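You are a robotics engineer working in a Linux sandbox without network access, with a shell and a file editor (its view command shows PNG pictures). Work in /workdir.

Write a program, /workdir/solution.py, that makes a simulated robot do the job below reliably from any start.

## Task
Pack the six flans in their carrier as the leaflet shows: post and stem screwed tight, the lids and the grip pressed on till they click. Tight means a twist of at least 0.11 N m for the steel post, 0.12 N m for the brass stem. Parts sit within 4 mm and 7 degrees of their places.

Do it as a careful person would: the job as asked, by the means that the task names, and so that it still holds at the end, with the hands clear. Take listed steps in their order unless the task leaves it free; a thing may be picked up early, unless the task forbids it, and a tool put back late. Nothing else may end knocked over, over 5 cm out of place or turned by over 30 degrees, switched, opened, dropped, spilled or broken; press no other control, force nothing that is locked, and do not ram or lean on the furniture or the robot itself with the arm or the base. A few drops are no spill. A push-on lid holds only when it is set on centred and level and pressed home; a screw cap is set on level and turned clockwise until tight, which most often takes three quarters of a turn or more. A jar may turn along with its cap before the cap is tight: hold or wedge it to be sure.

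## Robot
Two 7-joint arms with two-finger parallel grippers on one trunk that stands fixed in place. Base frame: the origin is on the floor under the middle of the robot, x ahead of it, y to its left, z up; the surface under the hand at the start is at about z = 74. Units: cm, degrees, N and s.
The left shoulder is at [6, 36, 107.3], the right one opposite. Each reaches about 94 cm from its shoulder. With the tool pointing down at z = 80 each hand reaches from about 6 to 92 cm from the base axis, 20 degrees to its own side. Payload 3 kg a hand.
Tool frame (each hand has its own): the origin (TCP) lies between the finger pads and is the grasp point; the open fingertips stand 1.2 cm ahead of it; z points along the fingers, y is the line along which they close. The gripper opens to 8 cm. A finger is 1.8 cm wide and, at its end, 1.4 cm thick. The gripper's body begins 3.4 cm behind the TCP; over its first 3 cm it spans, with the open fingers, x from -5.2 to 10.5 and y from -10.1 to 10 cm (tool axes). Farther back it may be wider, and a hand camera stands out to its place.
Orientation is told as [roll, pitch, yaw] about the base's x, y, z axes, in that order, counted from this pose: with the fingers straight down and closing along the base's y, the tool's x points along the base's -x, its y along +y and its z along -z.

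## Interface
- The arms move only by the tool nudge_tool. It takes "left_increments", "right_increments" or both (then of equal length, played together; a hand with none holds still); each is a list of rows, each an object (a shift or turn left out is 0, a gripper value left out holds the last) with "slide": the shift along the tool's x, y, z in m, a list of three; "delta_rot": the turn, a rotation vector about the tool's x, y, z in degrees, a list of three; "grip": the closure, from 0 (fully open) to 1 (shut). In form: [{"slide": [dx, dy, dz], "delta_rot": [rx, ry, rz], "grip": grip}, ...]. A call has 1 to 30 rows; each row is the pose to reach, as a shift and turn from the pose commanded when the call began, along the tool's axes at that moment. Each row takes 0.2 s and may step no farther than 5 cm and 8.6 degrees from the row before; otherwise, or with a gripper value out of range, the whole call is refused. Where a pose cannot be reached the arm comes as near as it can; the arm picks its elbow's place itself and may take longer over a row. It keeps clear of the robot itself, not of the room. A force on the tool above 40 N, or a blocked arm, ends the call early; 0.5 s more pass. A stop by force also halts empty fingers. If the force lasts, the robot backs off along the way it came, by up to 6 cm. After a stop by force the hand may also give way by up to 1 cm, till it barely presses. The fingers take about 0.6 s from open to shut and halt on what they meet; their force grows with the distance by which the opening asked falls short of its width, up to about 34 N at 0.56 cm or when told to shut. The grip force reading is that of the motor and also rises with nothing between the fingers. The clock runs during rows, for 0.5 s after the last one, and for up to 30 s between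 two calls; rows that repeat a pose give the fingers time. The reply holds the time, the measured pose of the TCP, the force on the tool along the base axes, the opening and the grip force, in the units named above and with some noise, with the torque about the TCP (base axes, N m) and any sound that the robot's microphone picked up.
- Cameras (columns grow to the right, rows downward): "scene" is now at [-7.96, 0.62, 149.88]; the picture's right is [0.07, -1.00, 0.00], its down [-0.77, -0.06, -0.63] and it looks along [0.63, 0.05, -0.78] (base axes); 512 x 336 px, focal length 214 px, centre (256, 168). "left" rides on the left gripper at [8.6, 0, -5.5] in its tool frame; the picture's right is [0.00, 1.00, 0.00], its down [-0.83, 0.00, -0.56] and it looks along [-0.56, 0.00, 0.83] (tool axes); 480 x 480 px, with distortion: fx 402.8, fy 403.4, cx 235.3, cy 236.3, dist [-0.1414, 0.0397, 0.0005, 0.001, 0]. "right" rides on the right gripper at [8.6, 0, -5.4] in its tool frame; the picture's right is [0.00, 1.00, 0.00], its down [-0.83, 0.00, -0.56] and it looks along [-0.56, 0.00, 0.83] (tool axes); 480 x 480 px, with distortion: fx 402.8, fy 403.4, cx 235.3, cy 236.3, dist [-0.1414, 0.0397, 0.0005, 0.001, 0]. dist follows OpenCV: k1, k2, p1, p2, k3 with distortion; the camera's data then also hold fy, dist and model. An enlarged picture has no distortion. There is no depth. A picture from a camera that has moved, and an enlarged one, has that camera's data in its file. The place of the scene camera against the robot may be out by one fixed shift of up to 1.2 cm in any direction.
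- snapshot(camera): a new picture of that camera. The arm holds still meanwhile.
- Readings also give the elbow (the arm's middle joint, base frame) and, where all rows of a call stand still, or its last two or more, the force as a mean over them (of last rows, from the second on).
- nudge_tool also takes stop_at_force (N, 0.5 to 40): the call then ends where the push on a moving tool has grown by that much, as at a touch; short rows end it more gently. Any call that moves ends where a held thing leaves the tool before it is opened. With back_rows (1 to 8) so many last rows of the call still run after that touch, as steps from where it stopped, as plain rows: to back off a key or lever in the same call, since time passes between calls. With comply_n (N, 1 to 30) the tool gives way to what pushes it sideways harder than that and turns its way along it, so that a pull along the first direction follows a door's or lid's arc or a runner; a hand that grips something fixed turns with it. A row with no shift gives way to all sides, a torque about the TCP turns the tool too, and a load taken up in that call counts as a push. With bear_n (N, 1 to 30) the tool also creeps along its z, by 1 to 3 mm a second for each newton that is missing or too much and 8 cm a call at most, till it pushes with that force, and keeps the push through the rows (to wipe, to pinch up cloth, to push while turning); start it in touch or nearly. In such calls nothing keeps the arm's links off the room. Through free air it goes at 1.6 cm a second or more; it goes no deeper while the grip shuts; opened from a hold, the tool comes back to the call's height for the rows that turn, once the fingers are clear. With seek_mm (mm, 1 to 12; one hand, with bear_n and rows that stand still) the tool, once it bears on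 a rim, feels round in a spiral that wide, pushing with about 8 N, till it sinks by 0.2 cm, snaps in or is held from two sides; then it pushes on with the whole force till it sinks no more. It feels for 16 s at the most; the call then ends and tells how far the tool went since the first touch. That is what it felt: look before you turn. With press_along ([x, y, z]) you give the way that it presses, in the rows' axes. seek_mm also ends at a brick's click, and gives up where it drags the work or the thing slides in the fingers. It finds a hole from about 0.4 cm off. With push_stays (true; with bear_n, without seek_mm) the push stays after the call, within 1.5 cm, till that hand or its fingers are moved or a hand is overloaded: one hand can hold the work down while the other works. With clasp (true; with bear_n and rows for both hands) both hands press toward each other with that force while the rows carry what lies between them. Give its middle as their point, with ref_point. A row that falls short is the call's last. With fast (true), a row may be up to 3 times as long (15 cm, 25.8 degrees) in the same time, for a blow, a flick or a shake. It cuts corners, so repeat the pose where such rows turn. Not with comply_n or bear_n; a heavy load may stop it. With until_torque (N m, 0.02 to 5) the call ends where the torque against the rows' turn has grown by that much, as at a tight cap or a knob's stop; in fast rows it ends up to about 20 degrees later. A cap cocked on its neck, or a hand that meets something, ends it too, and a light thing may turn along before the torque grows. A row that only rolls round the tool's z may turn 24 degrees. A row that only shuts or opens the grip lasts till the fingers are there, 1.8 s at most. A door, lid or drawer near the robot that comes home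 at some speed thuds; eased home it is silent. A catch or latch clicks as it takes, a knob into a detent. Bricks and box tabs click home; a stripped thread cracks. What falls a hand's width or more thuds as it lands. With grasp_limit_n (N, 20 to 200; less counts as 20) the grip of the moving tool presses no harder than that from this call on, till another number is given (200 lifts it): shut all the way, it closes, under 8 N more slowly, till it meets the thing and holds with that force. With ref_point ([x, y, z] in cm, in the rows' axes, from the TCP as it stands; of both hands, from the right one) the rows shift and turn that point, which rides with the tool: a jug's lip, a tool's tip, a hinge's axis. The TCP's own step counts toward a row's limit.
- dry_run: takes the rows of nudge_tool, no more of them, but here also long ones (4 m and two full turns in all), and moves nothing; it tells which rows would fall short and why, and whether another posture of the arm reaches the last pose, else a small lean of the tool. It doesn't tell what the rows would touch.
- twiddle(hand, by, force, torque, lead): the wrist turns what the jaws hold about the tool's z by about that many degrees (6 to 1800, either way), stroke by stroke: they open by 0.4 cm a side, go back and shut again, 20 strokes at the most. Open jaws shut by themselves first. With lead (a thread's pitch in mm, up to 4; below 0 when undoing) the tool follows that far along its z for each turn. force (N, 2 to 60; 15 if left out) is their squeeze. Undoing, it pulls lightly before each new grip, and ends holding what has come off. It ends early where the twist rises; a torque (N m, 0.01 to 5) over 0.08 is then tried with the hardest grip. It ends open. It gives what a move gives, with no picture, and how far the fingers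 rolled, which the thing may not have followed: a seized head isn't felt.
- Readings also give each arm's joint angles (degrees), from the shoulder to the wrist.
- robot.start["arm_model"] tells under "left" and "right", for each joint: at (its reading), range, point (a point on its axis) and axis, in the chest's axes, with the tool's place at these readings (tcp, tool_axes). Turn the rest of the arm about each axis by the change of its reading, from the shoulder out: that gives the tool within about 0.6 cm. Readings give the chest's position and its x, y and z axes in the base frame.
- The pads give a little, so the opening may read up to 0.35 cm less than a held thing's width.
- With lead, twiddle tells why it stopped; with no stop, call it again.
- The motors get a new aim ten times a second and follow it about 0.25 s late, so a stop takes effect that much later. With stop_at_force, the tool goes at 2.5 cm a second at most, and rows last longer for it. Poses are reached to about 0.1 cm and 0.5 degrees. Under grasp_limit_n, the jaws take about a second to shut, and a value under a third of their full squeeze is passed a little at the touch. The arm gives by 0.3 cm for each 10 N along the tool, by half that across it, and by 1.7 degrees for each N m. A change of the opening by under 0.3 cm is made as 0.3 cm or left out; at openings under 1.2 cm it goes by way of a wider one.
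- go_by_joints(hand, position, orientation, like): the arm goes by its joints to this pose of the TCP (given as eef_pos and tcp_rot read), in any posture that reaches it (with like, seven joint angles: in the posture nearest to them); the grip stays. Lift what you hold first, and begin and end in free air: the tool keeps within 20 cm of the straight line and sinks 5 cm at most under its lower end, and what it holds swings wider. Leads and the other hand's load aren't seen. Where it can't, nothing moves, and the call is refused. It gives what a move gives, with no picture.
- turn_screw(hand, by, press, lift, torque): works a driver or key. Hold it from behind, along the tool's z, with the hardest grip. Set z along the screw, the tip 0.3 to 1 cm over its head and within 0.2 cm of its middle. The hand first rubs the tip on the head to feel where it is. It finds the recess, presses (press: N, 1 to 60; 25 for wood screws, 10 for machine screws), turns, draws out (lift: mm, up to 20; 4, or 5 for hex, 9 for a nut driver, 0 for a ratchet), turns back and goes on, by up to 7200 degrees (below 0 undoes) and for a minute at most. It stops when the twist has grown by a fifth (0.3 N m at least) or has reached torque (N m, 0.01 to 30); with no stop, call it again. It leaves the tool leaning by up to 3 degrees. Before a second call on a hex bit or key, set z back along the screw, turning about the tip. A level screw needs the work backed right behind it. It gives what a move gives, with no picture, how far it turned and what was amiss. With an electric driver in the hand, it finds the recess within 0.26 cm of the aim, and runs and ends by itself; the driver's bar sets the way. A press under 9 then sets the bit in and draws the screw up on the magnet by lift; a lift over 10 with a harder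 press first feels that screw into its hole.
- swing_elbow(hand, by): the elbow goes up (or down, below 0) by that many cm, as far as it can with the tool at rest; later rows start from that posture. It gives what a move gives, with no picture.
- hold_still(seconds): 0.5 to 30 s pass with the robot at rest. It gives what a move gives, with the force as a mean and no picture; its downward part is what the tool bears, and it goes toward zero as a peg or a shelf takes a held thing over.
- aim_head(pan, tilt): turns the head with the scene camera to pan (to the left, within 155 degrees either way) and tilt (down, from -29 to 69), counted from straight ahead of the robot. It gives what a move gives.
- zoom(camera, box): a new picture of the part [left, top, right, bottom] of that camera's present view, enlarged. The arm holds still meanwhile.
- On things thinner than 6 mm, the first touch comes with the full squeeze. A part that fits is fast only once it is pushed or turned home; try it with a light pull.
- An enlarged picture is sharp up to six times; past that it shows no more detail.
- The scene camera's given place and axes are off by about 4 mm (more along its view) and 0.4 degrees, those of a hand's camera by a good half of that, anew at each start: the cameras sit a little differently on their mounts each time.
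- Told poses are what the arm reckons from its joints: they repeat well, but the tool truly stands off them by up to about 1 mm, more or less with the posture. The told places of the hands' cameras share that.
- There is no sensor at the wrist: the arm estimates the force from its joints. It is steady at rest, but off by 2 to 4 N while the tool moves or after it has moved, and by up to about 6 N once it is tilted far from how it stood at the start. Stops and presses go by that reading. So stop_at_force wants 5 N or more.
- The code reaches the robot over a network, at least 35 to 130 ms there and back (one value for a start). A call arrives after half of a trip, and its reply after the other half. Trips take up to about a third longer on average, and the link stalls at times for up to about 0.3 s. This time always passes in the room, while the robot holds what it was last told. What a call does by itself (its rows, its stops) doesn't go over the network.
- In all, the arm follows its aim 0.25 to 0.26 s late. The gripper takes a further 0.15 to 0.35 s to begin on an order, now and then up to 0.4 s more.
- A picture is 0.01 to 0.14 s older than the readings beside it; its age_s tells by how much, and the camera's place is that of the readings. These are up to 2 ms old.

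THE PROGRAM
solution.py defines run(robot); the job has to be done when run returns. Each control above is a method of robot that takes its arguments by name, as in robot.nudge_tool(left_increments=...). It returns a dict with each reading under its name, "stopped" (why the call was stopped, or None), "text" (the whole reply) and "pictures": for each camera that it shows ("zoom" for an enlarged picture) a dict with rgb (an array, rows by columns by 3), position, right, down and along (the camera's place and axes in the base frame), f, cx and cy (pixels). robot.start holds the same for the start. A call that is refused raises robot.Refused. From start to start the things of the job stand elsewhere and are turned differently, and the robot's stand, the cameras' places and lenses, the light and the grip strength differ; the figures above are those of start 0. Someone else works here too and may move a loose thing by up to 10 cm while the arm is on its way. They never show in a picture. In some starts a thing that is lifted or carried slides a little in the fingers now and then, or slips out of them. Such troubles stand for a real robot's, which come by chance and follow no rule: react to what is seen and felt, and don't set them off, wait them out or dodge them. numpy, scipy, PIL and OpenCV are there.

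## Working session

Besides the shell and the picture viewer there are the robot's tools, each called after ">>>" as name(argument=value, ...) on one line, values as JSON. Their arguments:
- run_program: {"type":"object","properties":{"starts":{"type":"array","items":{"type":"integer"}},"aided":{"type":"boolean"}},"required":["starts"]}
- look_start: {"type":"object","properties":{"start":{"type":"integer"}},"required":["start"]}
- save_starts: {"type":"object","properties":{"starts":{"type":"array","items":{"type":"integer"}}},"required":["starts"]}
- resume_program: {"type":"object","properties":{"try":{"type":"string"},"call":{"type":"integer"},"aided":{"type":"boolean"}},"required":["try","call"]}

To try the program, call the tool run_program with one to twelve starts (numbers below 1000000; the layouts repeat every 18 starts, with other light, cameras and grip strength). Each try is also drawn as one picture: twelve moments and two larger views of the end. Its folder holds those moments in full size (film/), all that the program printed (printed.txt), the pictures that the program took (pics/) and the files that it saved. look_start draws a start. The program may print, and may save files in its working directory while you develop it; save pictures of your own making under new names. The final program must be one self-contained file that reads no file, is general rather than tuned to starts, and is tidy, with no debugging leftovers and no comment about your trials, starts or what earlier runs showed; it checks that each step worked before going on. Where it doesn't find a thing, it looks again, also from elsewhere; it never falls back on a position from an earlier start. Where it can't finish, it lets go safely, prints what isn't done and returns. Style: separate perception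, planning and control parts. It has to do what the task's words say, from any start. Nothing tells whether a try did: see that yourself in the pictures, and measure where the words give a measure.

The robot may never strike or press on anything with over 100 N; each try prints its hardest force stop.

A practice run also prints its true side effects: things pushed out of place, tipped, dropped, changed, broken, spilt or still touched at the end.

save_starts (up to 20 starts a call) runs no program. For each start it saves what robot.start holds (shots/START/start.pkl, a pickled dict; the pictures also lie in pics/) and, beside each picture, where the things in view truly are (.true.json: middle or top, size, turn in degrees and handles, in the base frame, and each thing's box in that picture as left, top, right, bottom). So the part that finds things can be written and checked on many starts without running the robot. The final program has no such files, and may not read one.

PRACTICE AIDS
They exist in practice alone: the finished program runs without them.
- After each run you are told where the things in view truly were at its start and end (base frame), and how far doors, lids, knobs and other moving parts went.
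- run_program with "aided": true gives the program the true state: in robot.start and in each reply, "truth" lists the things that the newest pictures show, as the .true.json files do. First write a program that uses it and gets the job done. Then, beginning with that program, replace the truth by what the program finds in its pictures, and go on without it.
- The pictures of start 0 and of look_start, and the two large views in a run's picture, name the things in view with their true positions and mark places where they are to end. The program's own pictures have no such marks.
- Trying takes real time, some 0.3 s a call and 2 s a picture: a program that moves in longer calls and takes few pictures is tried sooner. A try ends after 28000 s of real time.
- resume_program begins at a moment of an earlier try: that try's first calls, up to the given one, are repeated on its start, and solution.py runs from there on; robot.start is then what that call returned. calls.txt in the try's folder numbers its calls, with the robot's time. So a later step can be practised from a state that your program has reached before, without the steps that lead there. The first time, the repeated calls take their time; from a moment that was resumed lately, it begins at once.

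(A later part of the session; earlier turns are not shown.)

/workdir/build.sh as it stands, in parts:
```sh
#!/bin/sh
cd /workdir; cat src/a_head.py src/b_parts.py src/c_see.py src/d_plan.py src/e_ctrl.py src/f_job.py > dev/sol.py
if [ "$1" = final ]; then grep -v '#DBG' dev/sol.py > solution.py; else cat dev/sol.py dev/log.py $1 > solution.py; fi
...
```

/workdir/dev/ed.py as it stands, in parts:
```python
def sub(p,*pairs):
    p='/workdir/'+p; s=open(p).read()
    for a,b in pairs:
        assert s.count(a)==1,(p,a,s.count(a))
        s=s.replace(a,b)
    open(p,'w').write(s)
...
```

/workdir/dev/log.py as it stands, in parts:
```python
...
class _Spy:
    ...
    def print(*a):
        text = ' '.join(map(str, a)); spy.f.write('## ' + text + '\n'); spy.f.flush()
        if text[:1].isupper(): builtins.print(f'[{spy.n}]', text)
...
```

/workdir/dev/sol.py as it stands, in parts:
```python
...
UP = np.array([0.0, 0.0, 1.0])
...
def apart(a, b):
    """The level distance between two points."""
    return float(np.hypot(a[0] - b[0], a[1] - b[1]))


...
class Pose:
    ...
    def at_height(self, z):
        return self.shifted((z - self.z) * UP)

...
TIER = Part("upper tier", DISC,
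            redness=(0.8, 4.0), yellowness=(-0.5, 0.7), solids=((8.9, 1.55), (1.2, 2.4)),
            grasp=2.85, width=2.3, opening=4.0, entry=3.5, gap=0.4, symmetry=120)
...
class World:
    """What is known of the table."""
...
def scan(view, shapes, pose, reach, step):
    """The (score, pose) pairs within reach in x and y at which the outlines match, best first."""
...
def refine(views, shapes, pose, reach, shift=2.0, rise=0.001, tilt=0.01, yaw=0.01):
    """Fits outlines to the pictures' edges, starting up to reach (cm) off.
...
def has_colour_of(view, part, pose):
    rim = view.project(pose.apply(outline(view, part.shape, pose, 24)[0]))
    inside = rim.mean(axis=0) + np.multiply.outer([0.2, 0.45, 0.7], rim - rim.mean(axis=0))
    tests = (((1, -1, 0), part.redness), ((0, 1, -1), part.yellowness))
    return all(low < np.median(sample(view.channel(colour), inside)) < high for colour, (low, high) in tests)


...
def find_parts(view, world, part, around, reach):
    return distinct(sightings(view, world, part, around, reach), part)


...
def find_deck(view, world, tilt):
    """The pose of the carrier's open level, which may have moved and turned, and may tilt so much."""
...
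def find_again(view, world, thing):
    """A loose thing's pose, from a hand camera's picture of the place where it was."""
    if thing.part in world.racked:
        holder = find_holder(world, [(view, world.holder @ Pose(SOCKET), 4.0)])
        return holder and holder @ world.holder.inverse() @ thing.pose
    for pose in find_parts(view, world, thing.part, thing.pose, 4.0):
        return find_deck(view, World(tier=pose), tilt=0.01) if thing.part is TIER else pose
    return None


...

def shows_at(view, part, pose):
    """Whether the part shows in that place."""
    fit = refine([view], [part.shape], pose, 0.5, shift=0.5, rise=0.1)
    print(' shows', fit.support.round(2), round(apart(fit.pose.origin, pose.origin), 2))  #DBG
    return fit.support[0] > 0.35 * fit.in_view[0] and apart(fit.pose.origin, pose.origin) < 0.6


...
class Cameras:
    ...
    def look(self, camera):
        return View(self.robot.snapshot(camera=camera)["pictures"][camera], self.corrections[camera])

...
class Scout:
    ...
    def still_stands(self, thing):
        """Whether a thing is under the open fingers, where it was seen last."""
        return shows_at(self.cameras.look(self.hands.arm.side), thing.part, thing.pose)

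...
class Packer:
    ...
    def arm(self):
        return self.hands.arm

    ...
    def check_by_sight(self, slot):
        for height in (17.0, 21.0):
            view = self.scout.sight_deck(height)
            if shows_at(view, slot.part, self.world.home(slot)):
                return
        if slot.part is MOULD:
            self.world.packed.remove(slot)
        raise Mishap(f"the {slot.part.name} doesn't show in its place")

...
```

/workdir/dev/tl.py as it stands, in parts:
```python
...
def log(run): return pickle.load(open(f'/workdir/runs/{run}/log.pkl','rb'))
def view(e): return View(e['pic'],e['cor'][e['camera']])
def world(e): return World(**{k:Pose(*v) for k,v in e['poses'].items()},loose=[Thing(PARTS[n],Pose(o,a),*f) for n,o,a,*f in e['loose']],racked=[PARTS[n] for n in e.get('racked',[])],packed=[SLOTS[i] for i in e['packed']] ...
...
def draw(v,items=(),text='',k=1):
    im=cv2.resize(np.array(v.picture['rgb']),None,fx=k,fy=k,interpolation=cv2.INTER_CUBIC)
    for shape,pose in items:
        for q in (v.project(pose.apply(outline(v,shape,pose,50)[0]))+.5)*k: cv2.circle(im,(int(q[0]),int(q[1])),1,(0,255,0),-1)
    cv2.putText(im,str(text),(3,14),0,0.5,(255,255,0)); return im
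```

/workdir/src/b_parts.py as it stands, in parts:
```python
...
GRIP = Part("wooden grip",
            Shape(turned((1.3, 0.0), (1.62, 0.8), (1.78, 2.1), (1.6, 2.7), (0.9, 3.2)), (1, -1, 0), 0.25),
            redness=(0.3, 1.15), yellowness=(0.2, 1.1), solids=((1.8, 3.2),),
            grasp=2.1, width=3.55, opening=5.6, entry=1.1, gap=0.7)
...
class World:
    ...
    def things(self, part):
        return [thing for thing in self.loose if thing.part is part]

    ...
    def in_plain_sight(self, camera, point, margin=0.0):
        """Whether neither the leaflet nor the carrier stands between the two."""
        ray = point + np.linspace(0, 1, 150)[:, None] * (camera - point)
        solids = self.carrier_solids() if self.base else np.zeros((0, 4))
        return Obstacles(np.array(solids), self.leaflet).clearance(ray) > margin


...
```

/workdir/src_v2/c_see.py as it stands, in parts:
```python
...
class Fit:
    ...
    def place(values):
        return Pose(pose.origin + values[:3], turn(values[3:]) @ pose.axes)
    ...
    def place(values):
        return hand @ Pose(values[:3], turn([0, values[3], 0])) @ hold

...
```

```bash
cd /workdir && sed -n 1,245p src/c_see.py
```

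```text
# ---------------------------------------------------------------------------
# Perception: outlines in pictures
# ---------------------------------------------------------------------------

CEILING = 250.0


class View:
    """A picture with its camera. The correction is a shift and a turn in camera axes."""

    def __init__(self, picture, correction):
        self.picture = picture
        told = np.array([picture["right"], picture["down"], picture["along"]], float).T
        self.position = np.asarray(picture["position"], float) + told @ correction[:3]
        self.axes = told @ turn(correction[3:])
        self.focal = np.array([picture["f"], picture.get("fy", picture["f"])])
        self.centre = np.array([picture["cx"], picture["cy"]]) - 0.5
        self.distortion = picture.get("dist", np.zeros(5))
        self.size = np.array(np.shape(picture["rgb"])[1::-1])
        self.channels = {}
        self.cover = np.pad(np.zeros(self.size[::-1] - 6, np.float32), 3, constant_values=CEILING)

    def slopes(self, points):
        local = (np.asarray(points, float) - self.position) @ self.axes
        return np.clip(local[..., :2] / np.maximum(local[..., 2:], 0.5), -9, 9)

    def project(self, points):
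        x, y = np.moveaxis(self.slopes(points), -1, 0)
        k1, k2, p1, p2, k3 = self.distortion
        rr = x * x + y * y
        gain = 1 + rr * (k1 + rr * (k2 + rr * k3))
        bent = np.stack([x * gain + 2 * p1 * x * y + p2 * (rr + 2 * x * x),
                         y * gain + 2 * p2 * x * y + p1 * (rr + 2 * y * y)], axis=-1)
        return bent * self.focal + self.centre

    def pixel_size(self, point):
        return max(5.0, float((point - self.position) @ self.axes[:, 2])) / self.focal[0]

    def ignore(self, points, below=CEILING, margin=5):
        """Leaves out of account what lies behind these points and below that height."""
        hull = cv2.convexHull(np.clip(self.project(points), -5000, 5000).astype(np.int32))
        patch = cv2.fillConvexPoly(np.zeros_like(self.cover), hull, below)
        self.cover = np.maximum(self.cover, cv2.polylines(patch, [hull], True, below, thickness=2 * margin))

    def shows(self, pixels, heights=CEILING):
        column, row = np.moveaxis(np.clip(pixels + 0.5, 0, self.size - 1).astype(int), -1, 0)
        return self.cover[row, column] < heights

    @cached_property
    def log_colour(self):
        """Logarithms of the colours: their differences hardly depend on the light."""
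        rgb = np.asarray(self.picture["rgb"], np.float32)
        return np.log(cv2.GaussianBlur(rgb, (0, 0), 0.7) + 12)

    @cached_property
    def edge_distances(self):
        """For each of twelve directions, how far each pixel is from an edge of any colour that faces that way."""
        dx, dy = (cv2.Sobel(self.log_colour, -1, *order) for order in ((1, 0), (0, 1)))
        doubled = np.sum((dx + 1j * dy) ** 2, axis=-1)
        gradient = 1000 * np.sqrt(doubled)
        grain = max(2.2 * np.median(np.abs(gradient)), 100)
        edges = cv2.Canny(gradient.real.astype(np.int16), gradient.imag.astype(np.int16),
                          grain, 2 * grain, L2gradient=True) > 0
        facing = [np.abs(wrap(np.angle(gradient, deg=True) - way, 180)) < 15 for way in range(0, 180, 15)]
        return np.array([ndimage.distance_transform_edt(~(edges & fits)) for fits in facing], np.float32)

    def channel(self, colour, blur=0.0):
        key = (colour, round(blur, 1))
        if key not in self.channels:
            image = self.log_colour @ np.array(colour, np.float32)
            self.channels[key] = cv2.GaussianBlur(image, (0, 0), blur) if blur else image
        return self.channels[key]


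@dataclass
class Fit:
    """Shapes laid on a picture, with the outline points that edges bear out."""
    pose: Pose
    in_view: np.ndarray     # for each picture and shape, the share of the outline that is in view
    support: np.ndarray     # and the share that is borne out
    points: np.ndarray
    edges: np.ndarray
    normals: np.ndarray


def sample(image, pixels):
    """The values of a one-channel image at (column, row) places."""
    return ndimage.map_coordinates(image, [pixels[..., 1], pixels[..., 0]], order=1, mode="nearest")


def outline(view, shape, pose, count):
    """Evenly spread points of a shape's outline, and their outward normals in the picture."""
    flat = view.slopes(pose.apply(shape.points))
    hull = cv2.convexHull((1000 * flat).astype(np.float32), returnPoints=False)[:, 0]
    loop = np.append(hull, hull[0])
    way = np.append(0, np.cumsum(np.linalg.norm(np.diff(flat[loop], axis=0), axis=1)))

    def along(offset):
        stations = (np.arange(count) + offset) / count * way[-1]
        return np.stack([np.interp(stations, way, c) for c in shape.points[loop].T], axis=1)

    tangents = view.project(pose.apply(along(0.8))) - view.project(pose.apply(along(0.2)))
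    normals = tangents[:, ::-1] * [1, -1]
    return along(0.5), normals / (np.linalg.norm(normals, axis=1, keepdims=True) + 1e-9)


def match(view, shapes, pose, shifts, slack):
    """For each shift of the pose, how well the outlines lie on edges, give or take slack (cm)."""
    width = max(1.5, 0.8 * slack / view.pixel_size(pose.origin))
    scores = []
    for shape in shapes:
        image = view.channel(shape.colour, 0.5 * width)
        points, normals = outline(view, shape, pose, 36)
        pixels = view.project(pose.apply(points) + shifts[..., None, :])
        drop = sample(image, pixels - width * normals) - sample(image, pixels + width * normals)
        scores.append(np.mean(np.tanh(drop / shape.contrast) * view.shows(pixels), axis=-1))
    return np.mean(scores, axis=0)


def scan(view, shapes, pose, reach, step):
    """The (score, pose) pairs within reach in x and y at which the outlines match, best first."""
    xs, ys = (np.arange(-int(r / step), int(r / step) + 1) * step for r in np.broadcast_to(reach, 2))
    shifts = lattice(xs, ys, [0]).reshape(len(ys), len(xs), 3)
    scores = match(view, shapes, pose, shifts, step)
    peaks = (scores == ndimage.maximum_filter(scores, size=5)) & (scores > 0.12)
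    order = np.argsort(-scores[peaks])[:40]
    return [(score, pose.shifted(shift)) for score, shift in zip(scores[peaks][order], shifts[peaks][order])]


def nearest_edges(view, shape, pose, reach):
    """Outline points, their normals, the best edge within reach pixels of each, and its strength."""
    points, normals = outline(view, shape, pose, 120)
    pixels = view.project(pose.apply(points))
    offsets = np.arange(-2 * int(reach + 4), 2 * int(reach + 4) + 1) / 2
    lines = pixels[:, None] + offsets[:, None] * normals[:, None]
    across = normals[:, None, ::-1] * [1, -1]
    image = view.channel(shape.colour)
    profiles = np.mean([sample(image, lines + side * across) for side in (-1, 0, 1)], axis=0)
    drops = -8 * ndimage.gaussian_filter1d(profiles, 1.5, axis=1, order=1) / shape.contrast
    crest = (drops >= ndimage.maximum_filter1d(drops, 3, axis=1)) & (np.abs(offsets) <= reach)
    merit = np.maximum(drops, 0) * crest * view.shows(lines)
    best = np.clip(np.argmax(merit * np.exp(-(offsets / reach) ** 2), axis=1), 1, len(offsets) - 2)
    rows = np.arange(len(pixels))
    before, top, after = (drops[rows, best + k] for k in (-1, 0, 1))
    fine = np.clip((after - before) / (4 * top - 2 * before - 2 * after + 1e-9), -1, 1) / 2
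    return points, normals, pixels + (offsets[best] + fine)[:, None] * normals, merit[rows, best]


def refine(views, shapes, pose, reach, shift=2.0, rise=0.001, tilt=0.01, yaw=0.01):
    """Fits outlines to the pictures' edges, starting up to reach (cm) off.

    Shift, rise, tilt and yaw tell how far the pose may be expected to change.
    Blur may swell each outline a little.
    """
    pairs = [(view, shape) for view in views for shape in shapes]
    play = np.r_[shift, shift, rise, tilt, tilt, yaw, np.full(len(pairs), 0.5)]
    values = np.zeros(len(play))

    def placed(trial):
        return Pose(pose.origin + trial[:3], turn(trial[3:6]) @ pose.axes)

    pixel = np.mean([view.pixel_size(pose.origin) for view in views])
    for span in np.geomspace(max(3.0, reach / pixel), 3.0, 5):
        found = [nearest_edges(view, shape, placed(values), span) for view, shape in pairs]
        points, normals, edges, strength = (np.array(item) for item in zip(*found))

        def misses(trial):
            pixels = [view.project(rim) for (view, _), rim in zip(pairs, placed(trial).apply(points))]
            return (np.sum((edges - pixels) * normals, axis=-1) - trial[6:, None]).ravel()

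        slope = (misses(values) - [misses(values + 0.01 * unit) for unit in np.eye(len(play))]) / 0.01
        for _ in range(4):
            miss = misses(values)
            weighted = slope * np.tanh(strength.ravel()) ** 2 / (1 + (2.5 * miss / span) ** 2) ** 2
            values = values + np.linalg.solve(weighted @ slope.T + np.diag(4 / play ** 2),
                                              weighted @ miss - 4 * values / play ** 2)
    good = (np.abs(misses(values)).reshape(strength.shape) < max(1.5, 0.08 / pixel)) & (strength > 0.5)
    in_view = np.mean([view.shows(rim) for (view, _), rim in zip(pairs, edges)], axis=1)
    return Fit(placed(values), in_view, good.mean(axis=1), points[good], edges[good], normals[good])


def best_of(fits, least):
    """The fit with the most support, if it has at least that much."""
    best = max(fits, key=lambda fit: fit.support.mean(), default=None)
    return best if best and best.support.mean() >= least else None


# ---------------------------------------------------------------------------
# Perception: the things of the job
# ---------------------------------------------------------------------------

def has_colour_of(view, part, pose):
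    rim = view.project(pose.apply(outline(view, part.shape, pose, 24)[0]))
    inside = rim.mean(axis=0) + np.multiply.outer([0.2, 0.45, 0.7], rim - rim.mean(axis=0))
    tests = (((1, -1, 0), part.redness), ((0, 1, -1), part.yellowness))
    return all(low < np.median(sample(view.channel(colour), inside)) < high for colour, (low, high) in tests)


def sightings(view, world, part, around, reach):
    """(quality, pose) for each such part that stands within reach of a pose."""
    step = 0.4 if np.max(reach) > 8 else 0.2
    found = []
    for score, pose in scan(view, [part.shape], around, reach, step):
        middle = pose.origin + part.height / 2 * UP
        if score > 0.45 and has_colour_of(view, part, pose) and world.in_plain_sight(view.position, middle):
            fit = refine([view], [part.shape], pose, 1.25 * step)
            if score + fit.support[0] > (1.0 if part in (TIER, STEM) else 1.25):
                found.append((score + fit.support[0], fit.pose))
    return found


def distinct(found, part):
    """The poses of these sightings, clearest first, without those that overlap a clearer one."""
    kept = []
    for _, pose in sorted(found, key=lambda sighting: -sighting[0]):
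        if all(apart(pose.origin, other.origin) > 1.5 * part.radius for other in kept):
            kept.append(pose)
    return kept


def find_parts(view, world, part, around, reach):
    return distinct(sightings(view, world, part, around, reach), part)


def find_leaflet(view):
    guesses = [guess for yaw in range(-24, 25, 3)
               for guess in scan(view, [LEAFLET], Pose.upright((82, 0), TABLE, yaw), (16, 26), 0.5)[:3]]
    guesses.sort(key=lambda guess: -guess[0])
    fit = best_of([refine([view], [LEAFLET], pose, 1.0, yaw=10) for _, pose in guesses[:12]], 0.3)
    return fit and fit.pose


def find_base(view, leaflet):
    """The empty base: the red disc with a steel washer, not a red hub, in its middle."""
    for disc in find_parts(view, World(leaflet), TIER, Pose.upright((62, 0), TABLE + FEET), (30, 45)):
        washer = view.project(disc.apply(turned((0.3, 0.8), (0.7, 0.8), sides=12)))
        if np.median(sample(view.channel((1, -1, 0)), washer)) < 0.7:
            return disc.at_height(TABLE)
    return None


def find_holder(world, looks):
    """The holder, from the brass stem in its socket. Its x axis points from the post to the stem."""
    shapes, fits = [HOLDER, STEM.shape.at(SOCKET)], []
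    for view, around, reach in looks:
```

```bash
cd /workdir && cat dev/tl.py && cat dev/tr.sh && tail -60 runs/029_start113/printed.txt | cut -c1-200 && ./dev/tr.sh 029_start113 380 402 180
```

```text
import sys,glob,pickle,time; sys.path.insert(0,'/workdir/dev')
import sol
from sol import *
import vis
np.set_printoptions(suppress=True,precision=2,linewidth=200)
PARTS={p.name:p for p in (MOULD,LID,POST,TIER,STEM,GRIP)}
def log(run): return pickle.load(open(f'/workdir/runs/{run}/log.pkl','rb'))
def view(e): return View(e['pic'],e['cor'][e['camera']])
def world(e): return World(**{k:Pose(*v) for k,v in e['poses'].items()},loose=[Thing(PARTS[n],Pose(o,a),*f) for n,o,a,*f in e['loose']],racked=[PARTS[n] for n in e.get('racked',[])],packed=[SLOTS[i] for i in e['packed']])
def hand(e,side=None):
    side=side or e['side']; r=e['read']; return Pose(np.array(r[side+'_eef_pos']),Rotation.from_euler('xyz',r[side+'_tcp_rot'],degrees=True).as_matrix())
def draw(v,items=(),text='',k=1):
    im=cv2.resize(np.array(v.picture['rgb']),None,fx=k,fy=k,interpolation=cv2.INTER_CUBIC)
    for shape,pose in items:
        for q in (v.project(pose.apply(outline(v,shape,pose,50)[0]))+.5)*k: cv2.circle(im,(int(q[0]),int(q[1])),1,(0,255,0),-1)
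    cv2.putText(im,str(text),(3,14),0,0.5,(255,255,0)); return im
#!/bin/sh
# run from to
awk -v a=$2 -v b=$3 '$1!="##"{n=$1} n>=a && n<=b' /workdir/runs/$1/trace.txt | sed -e "s/snapshot {'camera': //" -e 's/; the commanded pose[^A-Z|]*//' -e 's/the force on the tool changed by as much as was asked/FORCE/' -e "s/'stop_at_force': /saf/" -e "s/'grasp_limit_n': /lim/" -e 's/ (left hand)//;s/ (right hand)//' -e 's/, /,/g' -e 's/  */ /g' -e 's/ SLID.*//' | cut -c1-${4:-210}
[62 t109.5] MOVED filled flan mould by>=6.0 to [76.0, -29.4, 76.3] yaw84.0 tilt0
[62] Setback: the flan mould slipped out of the fingers.
[73] Fallen flan mould [ 75.9 -29.5  76.3] 4 0.89 unrest -0.2
[332] Skew 2.4
[357] Seek brass stem 0.59
[376] Setback: the wooden grip slipped out of the fingers.
[387] Fallen wooden grip [67.9 -7.  75.8] 1 0.94 unrest 0.2
[399] Setback: the wooden grip isn't where it was.
[410] Fallen wooden grip [67.9 -7.  75.8] 0 0.93 unrest 0.1
[425] Setback: the wooden grip isn't where it was.
[436] Fallen wooden grip [67.9 -7.  75.8] 1 0.92 unrest 0.1
[448] Setback: the wooden grip isn't where it was.
[459] Fallen wooden grip [67.9 -7.  75.8] 2 0.93 unrest 0.1
[461] Unwind
[474] Setback: the wooden grip isn't where it was.
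[485] Fallen wooden grip [67.9 -7.  75.8] 1 0.93 unrest 0.2
[497] Setback: the wooden grip isn't where it was.
[508] Fallen wooden grip [68.  -7.  75.7] 8 0.94 unrest -0.1
[510] Unwind
[523] Setback: the wooden grip isn't where it was.
[534] Fallen wooden grip [67.9 -7.  75.7] 6 0.92 unrest -0.0
[546] Setback: the wooden grip isn't where it was.
[546] Giving up: the wooden grip isn't in its place after 8 attempts. Not done: wooden grip.
[549] Unwind
packed 15 cpu 135
380 t834.4 n R 18 p[64.36,4.76,100.0] r[0.0,0.0,-56.5] F[-1.8,0.6,2.1] w7.99
381 t834.4 'right'}
382 t838.3 n R 16 p[61.66,-5.65,99.96] r[0.2,-0.3,28.5] F[-0.6,-0.2,1.5] w7.99
383 t838.3 'right'}
384 t842.4 n R 17 p[72.6,-8.95,99.98] r[0.4,0.1,118.5] F[-1.1,-1.5,0.3] w7.99
385 t842.4 'right'}
386 t846.3 n R 16 p[75.13,0.84,100.02] r[-0.1,0.2,-156.3] F[0.7,-1.3,1.2] w7.99
387 t846.3 'right'}
## way wooden grip (1: 0.94 0.30 0.0)
## way wooden grip (162: 0.71 0.28 0.0)
## Fallen wooden grip [67.9 -7. 75.8] 1 0.94 unrest 0.2
388 t865.9 n R 30 p[44.88,-51.99,101.06] r[0.1,-0.4,-0.3] F[-2.0,-0.2,3.5] w7.99
389 t866.9 n R 2 p[44.99,-52.0,102.92] r[0.0,0.2,0.4] F[-0.5,-0.2,0.8] w7.99
390 t866.9 'scene'}
391 t866.9 zoom {'camera': 'scene','box': [12,152,274,275]}
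392 t866.9 zoom {'camera': 'scene','box': [233,151,495,274]}
393 t866.9 zoom {'camera': 'scene','box': [78,102,269,179]}
394 t866.9 zoom {'camera': 'scene','box': [239,102,430,179]}
395 t872.6 n R 20 p[69.79,5.72,99.24] r[-0.1,0.3,0.2] F[-0.8,-1.4,1.8] w7.99
396 t872.6 'right'}
397 t875.1 n R 1g p[69.78,5.63,99.26] r[-0.1,0.2,0.2] F[-0.6,-0.4,0.1] w5.6
398 t880.0 n R 21 p[68.07,-10.08,82.7] r[0.0,-25.9,90.2] F[0.2,-2.9,2.0] w5.6
399 t880.0 'right'}
## Setback: the wooden grip isn't where it was.
400 t881.1 n R 1g p[68.08,-10.07,82.71] r[0.0,-25.9,90.1] F[-0.1,-2.1,2.2] w6.8
401 t882.5 n R 4 p[68.09,-10.03,89.82] r[0.0,-25.9,90.1] F[0.1,-1.4,0.2] w6.8
402 t883.8 n R 1g p[68.1,-10.04,89.79] r[0.0,-25.9,90.1] F[0.2,-1.2,0.2] w7.99
```

```bash
cd /workdir && cat > dev/t20.py <<'E'
from tl import *
L=log('029_start113')
print(L[0].keys())
es=[e for e in L if e['call'] in (399,425)] if 'call' in L[0] else None
ims=[]
for e in es:
    v=view(e); w=world(e)
    th=w.things(GRIP)[0]
    print(th.pose.origin, v.position)
    for score,pose in scan(v,[GRIP.shape],th.pose,4.0,0.2)[:3]:
        fit=refine([v],[GRIP.shape],pose,0.25)
        print(round(score,2),pose.origin,has_colour_of(v,GRIP,pose),w.in_plain_sight(v.position,pose.origin+1.6*UP),fit.support)
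    ims.append(draw(v,[(GRIP.shape,th.pose)]))
cv2.imwrite('/tmp/a.png',np.hstack(ims)[...,::-1])
E
cd dev && python t20.py
```

```text
dict_keys(['n', 'name', 'camera', 'truth', 'pic', 'cor', 'read', 'stack', 'packed', 'poses', 'loose', 'racked', 'place', 'load', 'side'])Traceback (most recent call last):
  File "/workdir/dev/t20.py", line 6, in <module>
    for e in es:
             ^^
TypeError: 'NoneType' object is not iterable
```

```bash
cd /workdir/dev && sed -i "s/^es=.*/es=[e for e in L if e['n'] in (399,425)]/" t20.py && python t20.py
```

```text
dict_keys(['n', 'name', 'camera', 'truth', 'pic', 'cor', 'read', 'stack', 'packed', 'poses', 'loose', 'racked', 'place', 'load', 'side'])
[68.06 -7.01 74.  ] [ 68.23 -20.01  83.83]
0.46 [67.86 -7.21 74.  ] True True [0.69]
0.41 [72.06 -3.01 74.  ] False True [0.25]
0.38 [69.06 -3.01 74.  ] True False [0.19]
[68.08 -7.   74.  ] [ 68.21 -19.97  83.85]
0.49 [67.88 -7.2  74.  ] True True [0.68]
0.4 [72.08 -3.   74.  ] False True [0.28]
0.38 [70.88 -3.2  74.  ] False True [0.21]
```

View /tmp/a.png

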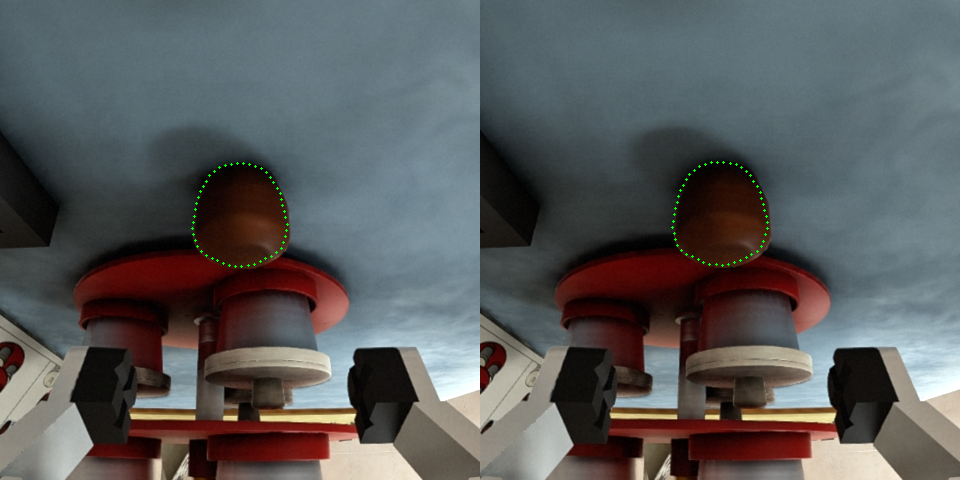

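```bash
cd /workdir && cat dev/ed.py && python - <<'E'
import sys; sys.path.insert(0,'dev')
from ed import *
sub('src/c_see.py',
('''    for pose in find_parts(view, world, thing.part, thing.pose, 4.0):
        return find_deck(view, World(tier=pose), tilt=0.01) if thing.part is TIER else pose
    return None
''','''    poses = find_parts(view, world, thing.part, thing.pose, 4.0)
    pose = poses[0] if poses else find_at(view, thing.part, thing.pose)
    return find_deck(view, World(tier=pose), tilt=0.01) if pose and thing.part is TIER else pose
'''),
('''def shows_at(view, part, pose):
    """Whether the part shows in that place."""
''','''def find_at(view, part, pose):
    """The part's exact pose, if it shows in that place."""
'''),
('''    return fit.support[0] > 0.35 * fit.in_view[0] and apart(fit.pose.origin, pose.origin) < 0.6
''','''    shows = fit.support[0] > 0.35 * fit.in_view[0] and apart(fit.pose.origin, pose.origin) < 0.6
    return fit.pose.at_height(pose.z) if shows else None
'''))
sub('src/f_job.py',
('''        return shows_at(self.cameras.look(self.hands.arm.side), thing.part, thing.pose)''',
 '''        return bool(find_at(self.cameras.look(self.hands.arm.side), thing.part, thing.pose))'''),
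('if shows_at(view, slot.part','if find_at(view, slot.part'))
E
grep -n shows_at src/* dev/*.py | grep -v dev/sol.py; cat src/d_plan.py
```

```text
def sub(p,*pairs):
    p='/workdir/'+p; s=open(p).read()
    for a,b in pairs:
        assert s.count(a)==1,(p,a,s.count(a))
        s=s.replace(a,b)
    open(p,'w').write(s)
def between(p,a,b,new):
    p='/workdir/'+p; s=open(p).read(); i=s.index(a); j=s.index(b,i+1) if b else len(s)
    open(p,'w').write(s[:i]+new+s[j:])
# ---------------------------------------------------------------------------
# Planning
# ---------------------------------------------------------------------------
# A hand's frame lies at the TCP with z up through the wrist, y along the
# closing of the fingers and the camera on its -x side.

SIDES = {"left": 1, "right": -1}
CAMERA = np.array([-8.6, 0.0, 5.5])
WRIST = 20.7
WRIST_OFFSET = 8.8
WRIST_RADIUS = 5.0
WRIST_REACH = (23.5, 71.0)
WRIST_TURN = 140.0
CROSSING = 32.0
SWING_IN = 60.0
STANDOFF = 7.0
RELEASE = 1.3
ROOM = 3.0
PITCH_RANGE = (-35, 85)
PITCHES = (0, -4, 4, -8, 8, -13, 13, -19, 19, -26, 26)


@dataclass
class Load:
    """A part in the fingers, its width there, its pose in the hand's frame, and where it can be put back."""
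    part: Part
    width: float
    hold: Pose
    source: Pose


def shoulder(side):
    return np.array([6.0, 36.0 * SIDES[side], 107.3])


def rest_pose(side):
    return Pose.upright((45.0, 52.0 * SIDES[side]), 103.0)


def unwinding_pose(side):
    place = np.array([62.0, 20.0 * SIDES[side], 110.0])
    return hand_pose(place, middle_yaw(side, place))


def middle_yaw(side, place):
    """The hand's yaw over a place when its last joint is in the middle of its range."""
    return bearing(place - shoulder(side)) - 45 * SIDES[side]


def hand_pose(place, yaw, pitch=0.0):
    return Pose(np.array(place, float), turn(yaw * UP) @ turn([0, pitch, 0]))


def stance(side, pose):
    """A hand pose as x, y, z, yaw, pitch, the yaw counted the way that the wrist can turn."""
    middle = middle_yaw(side, pose.origin)
    return np.r_[pose.origin, middle + wrap(pose.yaw - middle), pose.pitch]


def moved_to(side, pose, place):
    """The hand at another place, with the same yaw and pitch."""
    return hand_pose(place, *stance(side, pose)[3:])


def straight_path(side, start, goal, pace):
    """Hand poses from start to goal, at most pace (cm) and 8 degrees apart."""
    first, last = stance(side, start), stance(side, goal)
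    change = last - first
    count = int(np.ceil(max(np.linalg.norm(change[:3]) / pace, np.linalg.norm(change[3:]) / 7.5, 1)))
    return [hand_pose(s[:3], s[3], s[4]) for s in np.linspace(first, last, count + 1)[1:]]


def overreach(side, pose):
    """By how much the wrist would be too far from the shoulder, or too near."""
    axis = pose.axes[:, 2]
    arm = pose.origin + WRIST * axis - shoulder(side)
    length = np.hypot(np.linalg.norm(np.cross(arm, axis)) - WRIST_OFFSET, arm @ axis)
    return max(WRIST_REACH[0] - length, length - WRIST_REACH[1], 0.0)


def wrist_turn(side, pose):
    return abs(wrap(pose.yaw - middle_yaw(side, pose.origin)))


def crossing(side, pose):
    """How far a pose lies on the other arm's side."""
    return max(0.0, -SIDES[side] * pose.origin[1])


def swing_in(side, pose):
    """The angle by which the arm would point across the trunk."""
    return -SIDES[side] * bearing(pose.apply(WRIST * UP) - shoulder(side))


def wrist_bend(side, pose):
    """The axis about which the wrist is bent when the elbow is up. It shrinks as the wrist straightens."""
    forearm = 0.6 * (pose.apply(WRIST * UP) - shoulder(side)) - 24 * UP
    return np.cross(pose.axes[:, 2], forearm / np.linalg.norm(forearm))


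def wrist_joints(side, pose):
    """The middles of the bulky joints behind the hand."""
    axis, across = pose.axes[:, 2], wrist_bend(side, pose)
    across /= np.linalg.norm(across) + 1e-9
    hinge = WRIST_OFFSET * np.cross(axis, across) + np.outer([-8, 0, 8], across)
    return pose.apply(WRIST * UP) + np.vstack([4 * axis, hinge])


def strain(side, pose):
    """Zero where the arm can take this pose; otherwise it grows with the shortfall."""
    bend = wrist_bend(side, pose) @ heading(bearing(pose.origin - shoulder(side)) + 90)
    return (overreach(side, pose) + max(0.0, wrist_turn(side, pose) - WRIST_TURN) + 10 * max(0.0, 0.12 - bend)
            + max(0.0, crossing(side, pose) - CROSSING) + max(0.0, swing_in(side, pose) - SWING_IN))


def drawn_in(side, pose):
    """The pose, moved toward the shoulder as far as it takes to reach it."""
    inward = heading(bearing(shoulder(side) - pose.origin))
    return min((pose.shifted(by * inward) for by in range(12)), key=lambda near: overreach(side, near))


def finger_points(opening, sides=(-1, 1)):
    return np.vstack([lattice([-0.9, 0, 0.9], np.outer(sides, opening / 2 + np.array(spread)).ravel(), [z])
                      for z, spread in ((-1.2, (0, 1.4)), (0.9, (0, 1.4)), (2.1, (1.2, 2.7)), (3.3, (2.5, 4.2)))])


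def hand_points(opening, load=None):
    """Points on the fingers, the gripper, its camera, the wrist and the load."""
    palm = lattice(np.linspace(-2.7, 2.7, 5), np.linspace(-10.2, 10.2, 19), [3.4])
    body = lattice([-2.7, 2.7], np.linspace(-10.2, 10.2, 11), [5.7, 8.0])
    box = lattice([5.2], [-3, 0, 3], [4.5, 8.0])
    camera = lattice([-5.0, -8.0, -11.7], [-1.5, 1.5], [4.7, 9.0])
    points = [finger_points(opening), palm, body, box, camera, turned((4.8, 12.0), (5.0, 20.0), sides=12)]
    return np.vstack(points + ([load.hold.apply(load.part.body)] if load else []))


def sweep(side, points, poses):
    """The balls (x, y, z, radius) that these points of a hand, and its wrist, fill at these poses."""
    radii = np.append(np.zeros(len(points)), np.full(4, WRIST_RADIUS))
    return np.vstack([np.column_stack([np.vstack([pose.apply(points), wrist_joints(side, pose)]), radii])
                      for pose in poses])


def crowding(obstacles, balls):
    """A cost that grows as the balls come near the obstacles."""
    gaps = obstacles.gaps(balls[:, :3], balls[:, 3])
    return float(sum(weight * np.sum(np.maximum(wanted - gaps, 0) ** 2)
                     for wanted, weight in ((ROOM, 1), (1.2, 25), (0.2, 1000))))


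def backed_off(pose, distance):
    return pose.shifted(distance * pose.axes[:, 2])


def standoff(part):
    """How far from its grasp the hand sees the whole part."""
    return STANDOFF + (4.0 if part is TIER else 0.0)


def grasp_poses(thing, pitch):
    """(cost, hand pose) for the grasps that a thing offers to a hand with this pitch."""
    part = thing.part
    heights = {part.grasp + 0.8 * np.sin(np.radians(abs(pitch))): 0.0}
    if part is MOULD:
        heights[part.height + 0.3] = 6.0
    yaws = HUB_FLATS if part is TIER else np.arange(0, 360, part.symmetry)
    return [(cost, hand_pose(thing.pose.origin + height * UP, thing.pose.yaw + yaw, pitch))
            for height, cost in heights.items() for yaw in yaws]


def best_grasp(world, thing, side, home=None):
    """The cost and the pose of that hand's best way to take a thing that is to go home."""
    part = thing.part
    obstacles, points = world.obstacles(without=thing), hand_points(part.opening)
    best = (np.inf, None)
    for pitch in PITCHES[:1] if part in SCREWED else PITCHES:
        effort = 0.4 * abs(pitch) + 0.2 * crossing(side, thing.pose)
        if crossing(side, thing.pose) > CROSSING or best[0] < effort + 1:
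            break
        if home and all(strain(side, pose) for _, pose in grasp_poses(Thing(part, home), pitch)):
            continue
        for cost, pose in grasp_poses(thing, pitch):
            cost += effort + (wrist_turn(side, pose) / 100) ** 2
            way = [backed_off(pose, share * standoff(part)) for share in (0.0, 0.5, 1.0)]
            if cost < best[0] and not any(strain(side, step) for step in way):
                cost += crowding(obstacles, sweep(side, points, way))
                if cost < best[0]:
                    best = (cost, pose)
    return best


def choose_grasp(world, things, home, busy_side):
    """Which of these things to take, with which hand and in which pose.

    Easy ones go first, so do those on the side of their home and those that the growing carrier would shut in.
    """
    options = []
    for thing in things:
        distance = apart(thing.pose.origin, world.base.origin)
        urgency = max(0.0, 22 - distance) + (distance - apart(thing.pose.origin, home.origin) if home else 0.0)
        for side in SIDES:
            cost, pose = best_grasp(world, thing, side, home)
            options.append((cost + 2 * (side != busy_side) - urgency, thing, side, pose))
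    cost, thing, side, pose = min(options, key=lambda option: option[0])
    return thing, side, pose if cost < 200 else None


def centred_hold(hand, thing):
    """A thing's pose in the hand's frame, once the fingers have centred it."""
    hold = hand.inverse() @ thing.pose
    return Pose(hold.origin * [1, 0, 1], hold.axes)


def choose_slot(world, busy_side):
    """The open slot that is nearest to the thing that is best taken next."""
    slots = world.open_slots()
    things = world.things(slots[0].part)
    if len(slots) == 1 or not things:
        return slots[0]
    thing = choose_grasp(world, things, None, busy_side)[0]
    return min(slots, key=lambda slot: apart(world.home(slot).origin, thing.pose.origin))


def fallen_grip(thing):
    """The height and the width at which a fallen thing is taken."""
    part = thing.part
    return part.waist if part.waist and thing.pose.tilt > 60 else (part.grasp, part.width)


def setting_hold(part, hold, pitch, points):
    """The hold by which to set a part down with this pitch, and how far it drops for the hand to stay clear.

    It is the hold of an upright foot under the part's lowest point.
    """
    hand = hand_pose(np.zeros(3), 0, pitch)
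    lowest = (hand @ hold).apply(part.body)[:, 2].min()
    drop = max(0.0, lowest + 0.4 - hand.apply(points)[:, 2].min())
    return hand.inverse() @ Pose.upright((hand @ hold).origin, lowest - drop), drop


def righted_hold(thing, grasp, points):
    """A cost for how badly the hand can stand a thing on the table, and the hold by which it does so.

    A thing that would topple again is laid on its side, to be taken anew in the open.
    """
    part, hold = thing.part, grasp.inverse() @ thing.pose
    upright = -np.degrees(np.arctan2(hold.axes[0, 2], hold.axes[2, 2]))
    tipping = np.degrees(np.arctan2(part.radius, part.height / 2))
    options = [(np.inf, hold)]
    for aim, most, effort in ((upright, 1.0, 0.0), (upright - 90 * np.sign(upright), np.inf, 110.0)):
        for pitch in np.linspace(np.clip(aim, *PITCH_RANGE), 0, 18):
            lean = abs(aim - pitch) / tipping
            if lean > most:
                break
            righted, drop = setting_hold(part, hold, pitch, points)
            options.append((effort + 40 * lean ** 2 + 1500 * drop / tipping, righted))
            if not drop:
                break
    return min(options, key=lambda option: option[0])


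def righting_grasps(thing, points):
    """(cost, hand pose, hold) for ways to take a fallen thing so that a turn of the wrist rights it."""
    axis = thing.pose.axes[:, 2]
    waist = thing.pose.apply(fallen_grip(thing)[0] * UP)
    for yaw in bearing(axis) + np.arange(0, 360, 15):
        roll = np.degrees(np.arcsin(abs(axis @ heading(yaw + 90))))
        for pitch in range(PITCH_RANGE[0], 61, 5) if roll < 10 else ():
            for shy in (0.0, 0.5, 0.9):
                grasp = backed_off(hand_pose(waist, yaw, pitch), shy)
                cost, hold = righted_hold(thing, grasp, points)
                yield cost + roll + 0.15 * (abs(pitch) + hold.tilt) + 8 * shy, grasp, hold


def choose_righting(world, thing, opening):
    """With which hand and in which pose to take a fallen thing, and its hold once it is righted."""
    obstacles, points = world.obstacles(without=thing), hand_points(opening)
    best = (1000.0, None)
    for effort, grasp, hold in sorted(righting_grasps(thing, points), key=lambda option: option[0]):
        way = [backed_off(grasp, share * STANDOFF) for share in (0.0, 0.25, 0.5, 1.0)]
        for side in SIDES:
            cost = effort + (wrist_turn(side, grasp) / 70) ** 2 + 0.3 * crossing(side, grasp)
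            if cost < best[0] and not any(strain(side, step) for step in way):
                cost += crowding(obstacles, sweep(side, points, way))
                if cost < best[0]:
                    best = (cost, side, grasp, hold)
    if not best[1]:
        raise Mishap(f"no hand can get at the fallen {thing.part.name}")
    print('Righting', round(best[0]), best[1], stance(best[1], best[2]).round(1), round(best[3].tilt))  #DBG
    return best[1:]


def will_be_shut_in(world, thing, packed):
    """Whether a thing gets much harder to take once these slots are filled."""
    later = replace(world, packed=packed, tier=world.base.shifted(TIER_SLOT.offset))
    now, then = (min(best_grasp(state, thing, side)[0] for side in SIDES) for state in (world, later))
    return then > now + 10


def free_spot(world, side, hand, load):
    """A new place on the table for the load: with room around it, easy to reach and not far from the hand."""
    obstacles, span = world.obstacles(), load.part.radius + 7

    def effort(place):
        shortfall = overreach(side, Pose(place + 3 * UP)) + overreach(side, Pose(place + [6, 0, 12]))
        way = apart(place, hand.origin)
        return (2 * max(0.0, span - min(way, obstacles.room(place))) ** 2
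                + 4 * max(0.0, 23 - apart(place, world.base.origin)) + 50 * shortfall + way / 2)

    best = (np.inf, None)
    for place in sorted(lattice(np.arange(36, 70, 3), SIDES[side] * np.arange(-10, 48, 3), [TABLE]), key=effort):
        cost = effort(place)
        if cost < best[0]:
            cost += best_placing(obstacles, side, hand, load, Pose(place))[0]
        if cost < best[0]:
            best = (cost, Pose(place))
    return best[1]


def best_placing(obstacles, side, hand, load, home):
    """The cost and the yaw, counted from that of home, of the best way to set the load down there."""
    points = hand_points(load.width + RELEASE)

    def cost(yaw):
        pose = placing_pose(side, load, home, yaw)
        swing = abs(stance(side, pose)[3] - stance(side, hand)[3])
        twist = pose.tilt / 10 * (wrist_turn(side, pose) / 100) ** 2
        way = [pose, backed_off(pose, STANDOFF)]
        return (crowding(obstacles, sweep(side, points, way)) + 100 * max(strain(side, step) for step in way)
                + swing / 90 + twist)

    return min((cost(yaw), yaw) for yaw in range(0, 360, load.part.symmetry))


def placing_pose(side, load, home, yaw):
    pose = home @ Pose(np.zeros(3), turn(yaw * UP)) @ load.hold.inverse()
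    return moved_to(side, pose, pose.origin)


def choose_viewpoints(world, place):
    """A hand, and poses from which its camera overlooks a place on the table from four sides."""
    place = np.array([place[0], place[1], TABLE])
    side = min(SIDES, key=lambda side: apart(place, shoulder(side)))
    obstacles, points = world.obstacles(), hand_points(8.0)

    def cost(pose, yaw):
        return (crowding(obstacles, sweep(side, points, [pose])) + 100 * strain(side, pose)
                + apart(pose.origin, place - 8 * heading(yaw)) + abs(wrap(pose.yaw - yaw)) / 10)

    return side, [min((drawn_in(side, hand_pose(place - back * heading(yaw + by) + 26 * UP, yaw + by))
                       for back in (8, 4, 0, -4) for by in (0, -15, 15, -30, 30)), key=lambda pose: cost(pose, yaw))
                  for yaw in middle_yaw(side, place) + np.array([-130, -45, 45, 130])]


def holder_viewpoint(side, holder):
    """A pose from which the hand's camera sees the holder broadside."""
    poses = [holder @ hand_pose([0, -1.5 * way, 14.0], 90 * way) for way in (1, -1)]
    return drawn_in(side, min(poses, key=lambda pose: abs(pose.yaw) + 10 * strain(side, drawn_in(side, pose))))


def clear_height(obstacles, points, pose):
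    """The pose, raised as far as it takes to leave room under the points."""
    for _ in range(30):
        if obstacles.clearance(pose.apply(points)) >= ROOM:
            break
        pose = pose.shifted(0.5 * UP)
    return pose


def path_through(side, corners, pace):
    """Hand poses from the first corner on. The others come twice, so that the arm doesn't cut them."""
    return [pose for a, b in zip(corners, corners[1:]) for pose in (a, *straight_path(side, a, b, pace))][1:]


def level_routes(side, start, goal, gates):
    """Corners of level ways: straight or bent, and reaching the goal directly or from one of these sides."""
    first, last = stance(side, start), stance(side, goal)
    first[2] = last[2] = max(start.z, goal.z)
    for ending in [[last]] + [[last + np.r_[11 * heading(gate), 0, 0], last] for gate in gates]:
        sideways = np.r_[heading(bearing(ending[0] - first) + 90), 0, 0]
        for bend in (0, -7, 7, -14, 14, -22, 22):
            detour = [(first + ending[0]) / 2 + bend * sideways] if bend else []
            yield [hand_pose(s[:3], s[3], s[4]) for s in (first, *detour, *ending)]


def choose_route(obstacles, points, side, start, goal, load):
    """The corners of a level way from over the start to over the goal, at a height with room and within reach.

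    A load is carried over bare table, where it would do no harm if it fell, rather than over things.
    """
    options = []
    for corners in level_routes(side, start, goal, range(0, 360, 30) if load else ()):
        way = corners[:1] + path_through(side, corners, 2.5)
        effort = 0.3 * len(way)
        if load:
            effort += 2 * sum(obstacles.room(pose.origin) < load.part.radius + 1.5 for pose in way)
        options.append((effort, corners, way))
    best = (np.inf, None)
    for effort, corners, way in sorted(options, key=lambda option: option[0])[:30]:
        swept = sweep(side, points, way)
        for rise in sorted(range(-int(abs(start.z - goal.z)), 25), key=abs):
            cost = effort + 0.25 * abs(rise) + 20 * max(overreach(side, pose.shifted(rise * UP)) for pose in way)
            if cost < best[0]:
                cost += 3 * crowding(obstacles, swept + [0, 0, rise, 0])
            if cost < best[0]:
                best = (cost, [corner.shifted(rise * UP) for corner in corners])
            if effort + 0.25 * abs(rise) >= best[0]:
                break
    return best[1]
```

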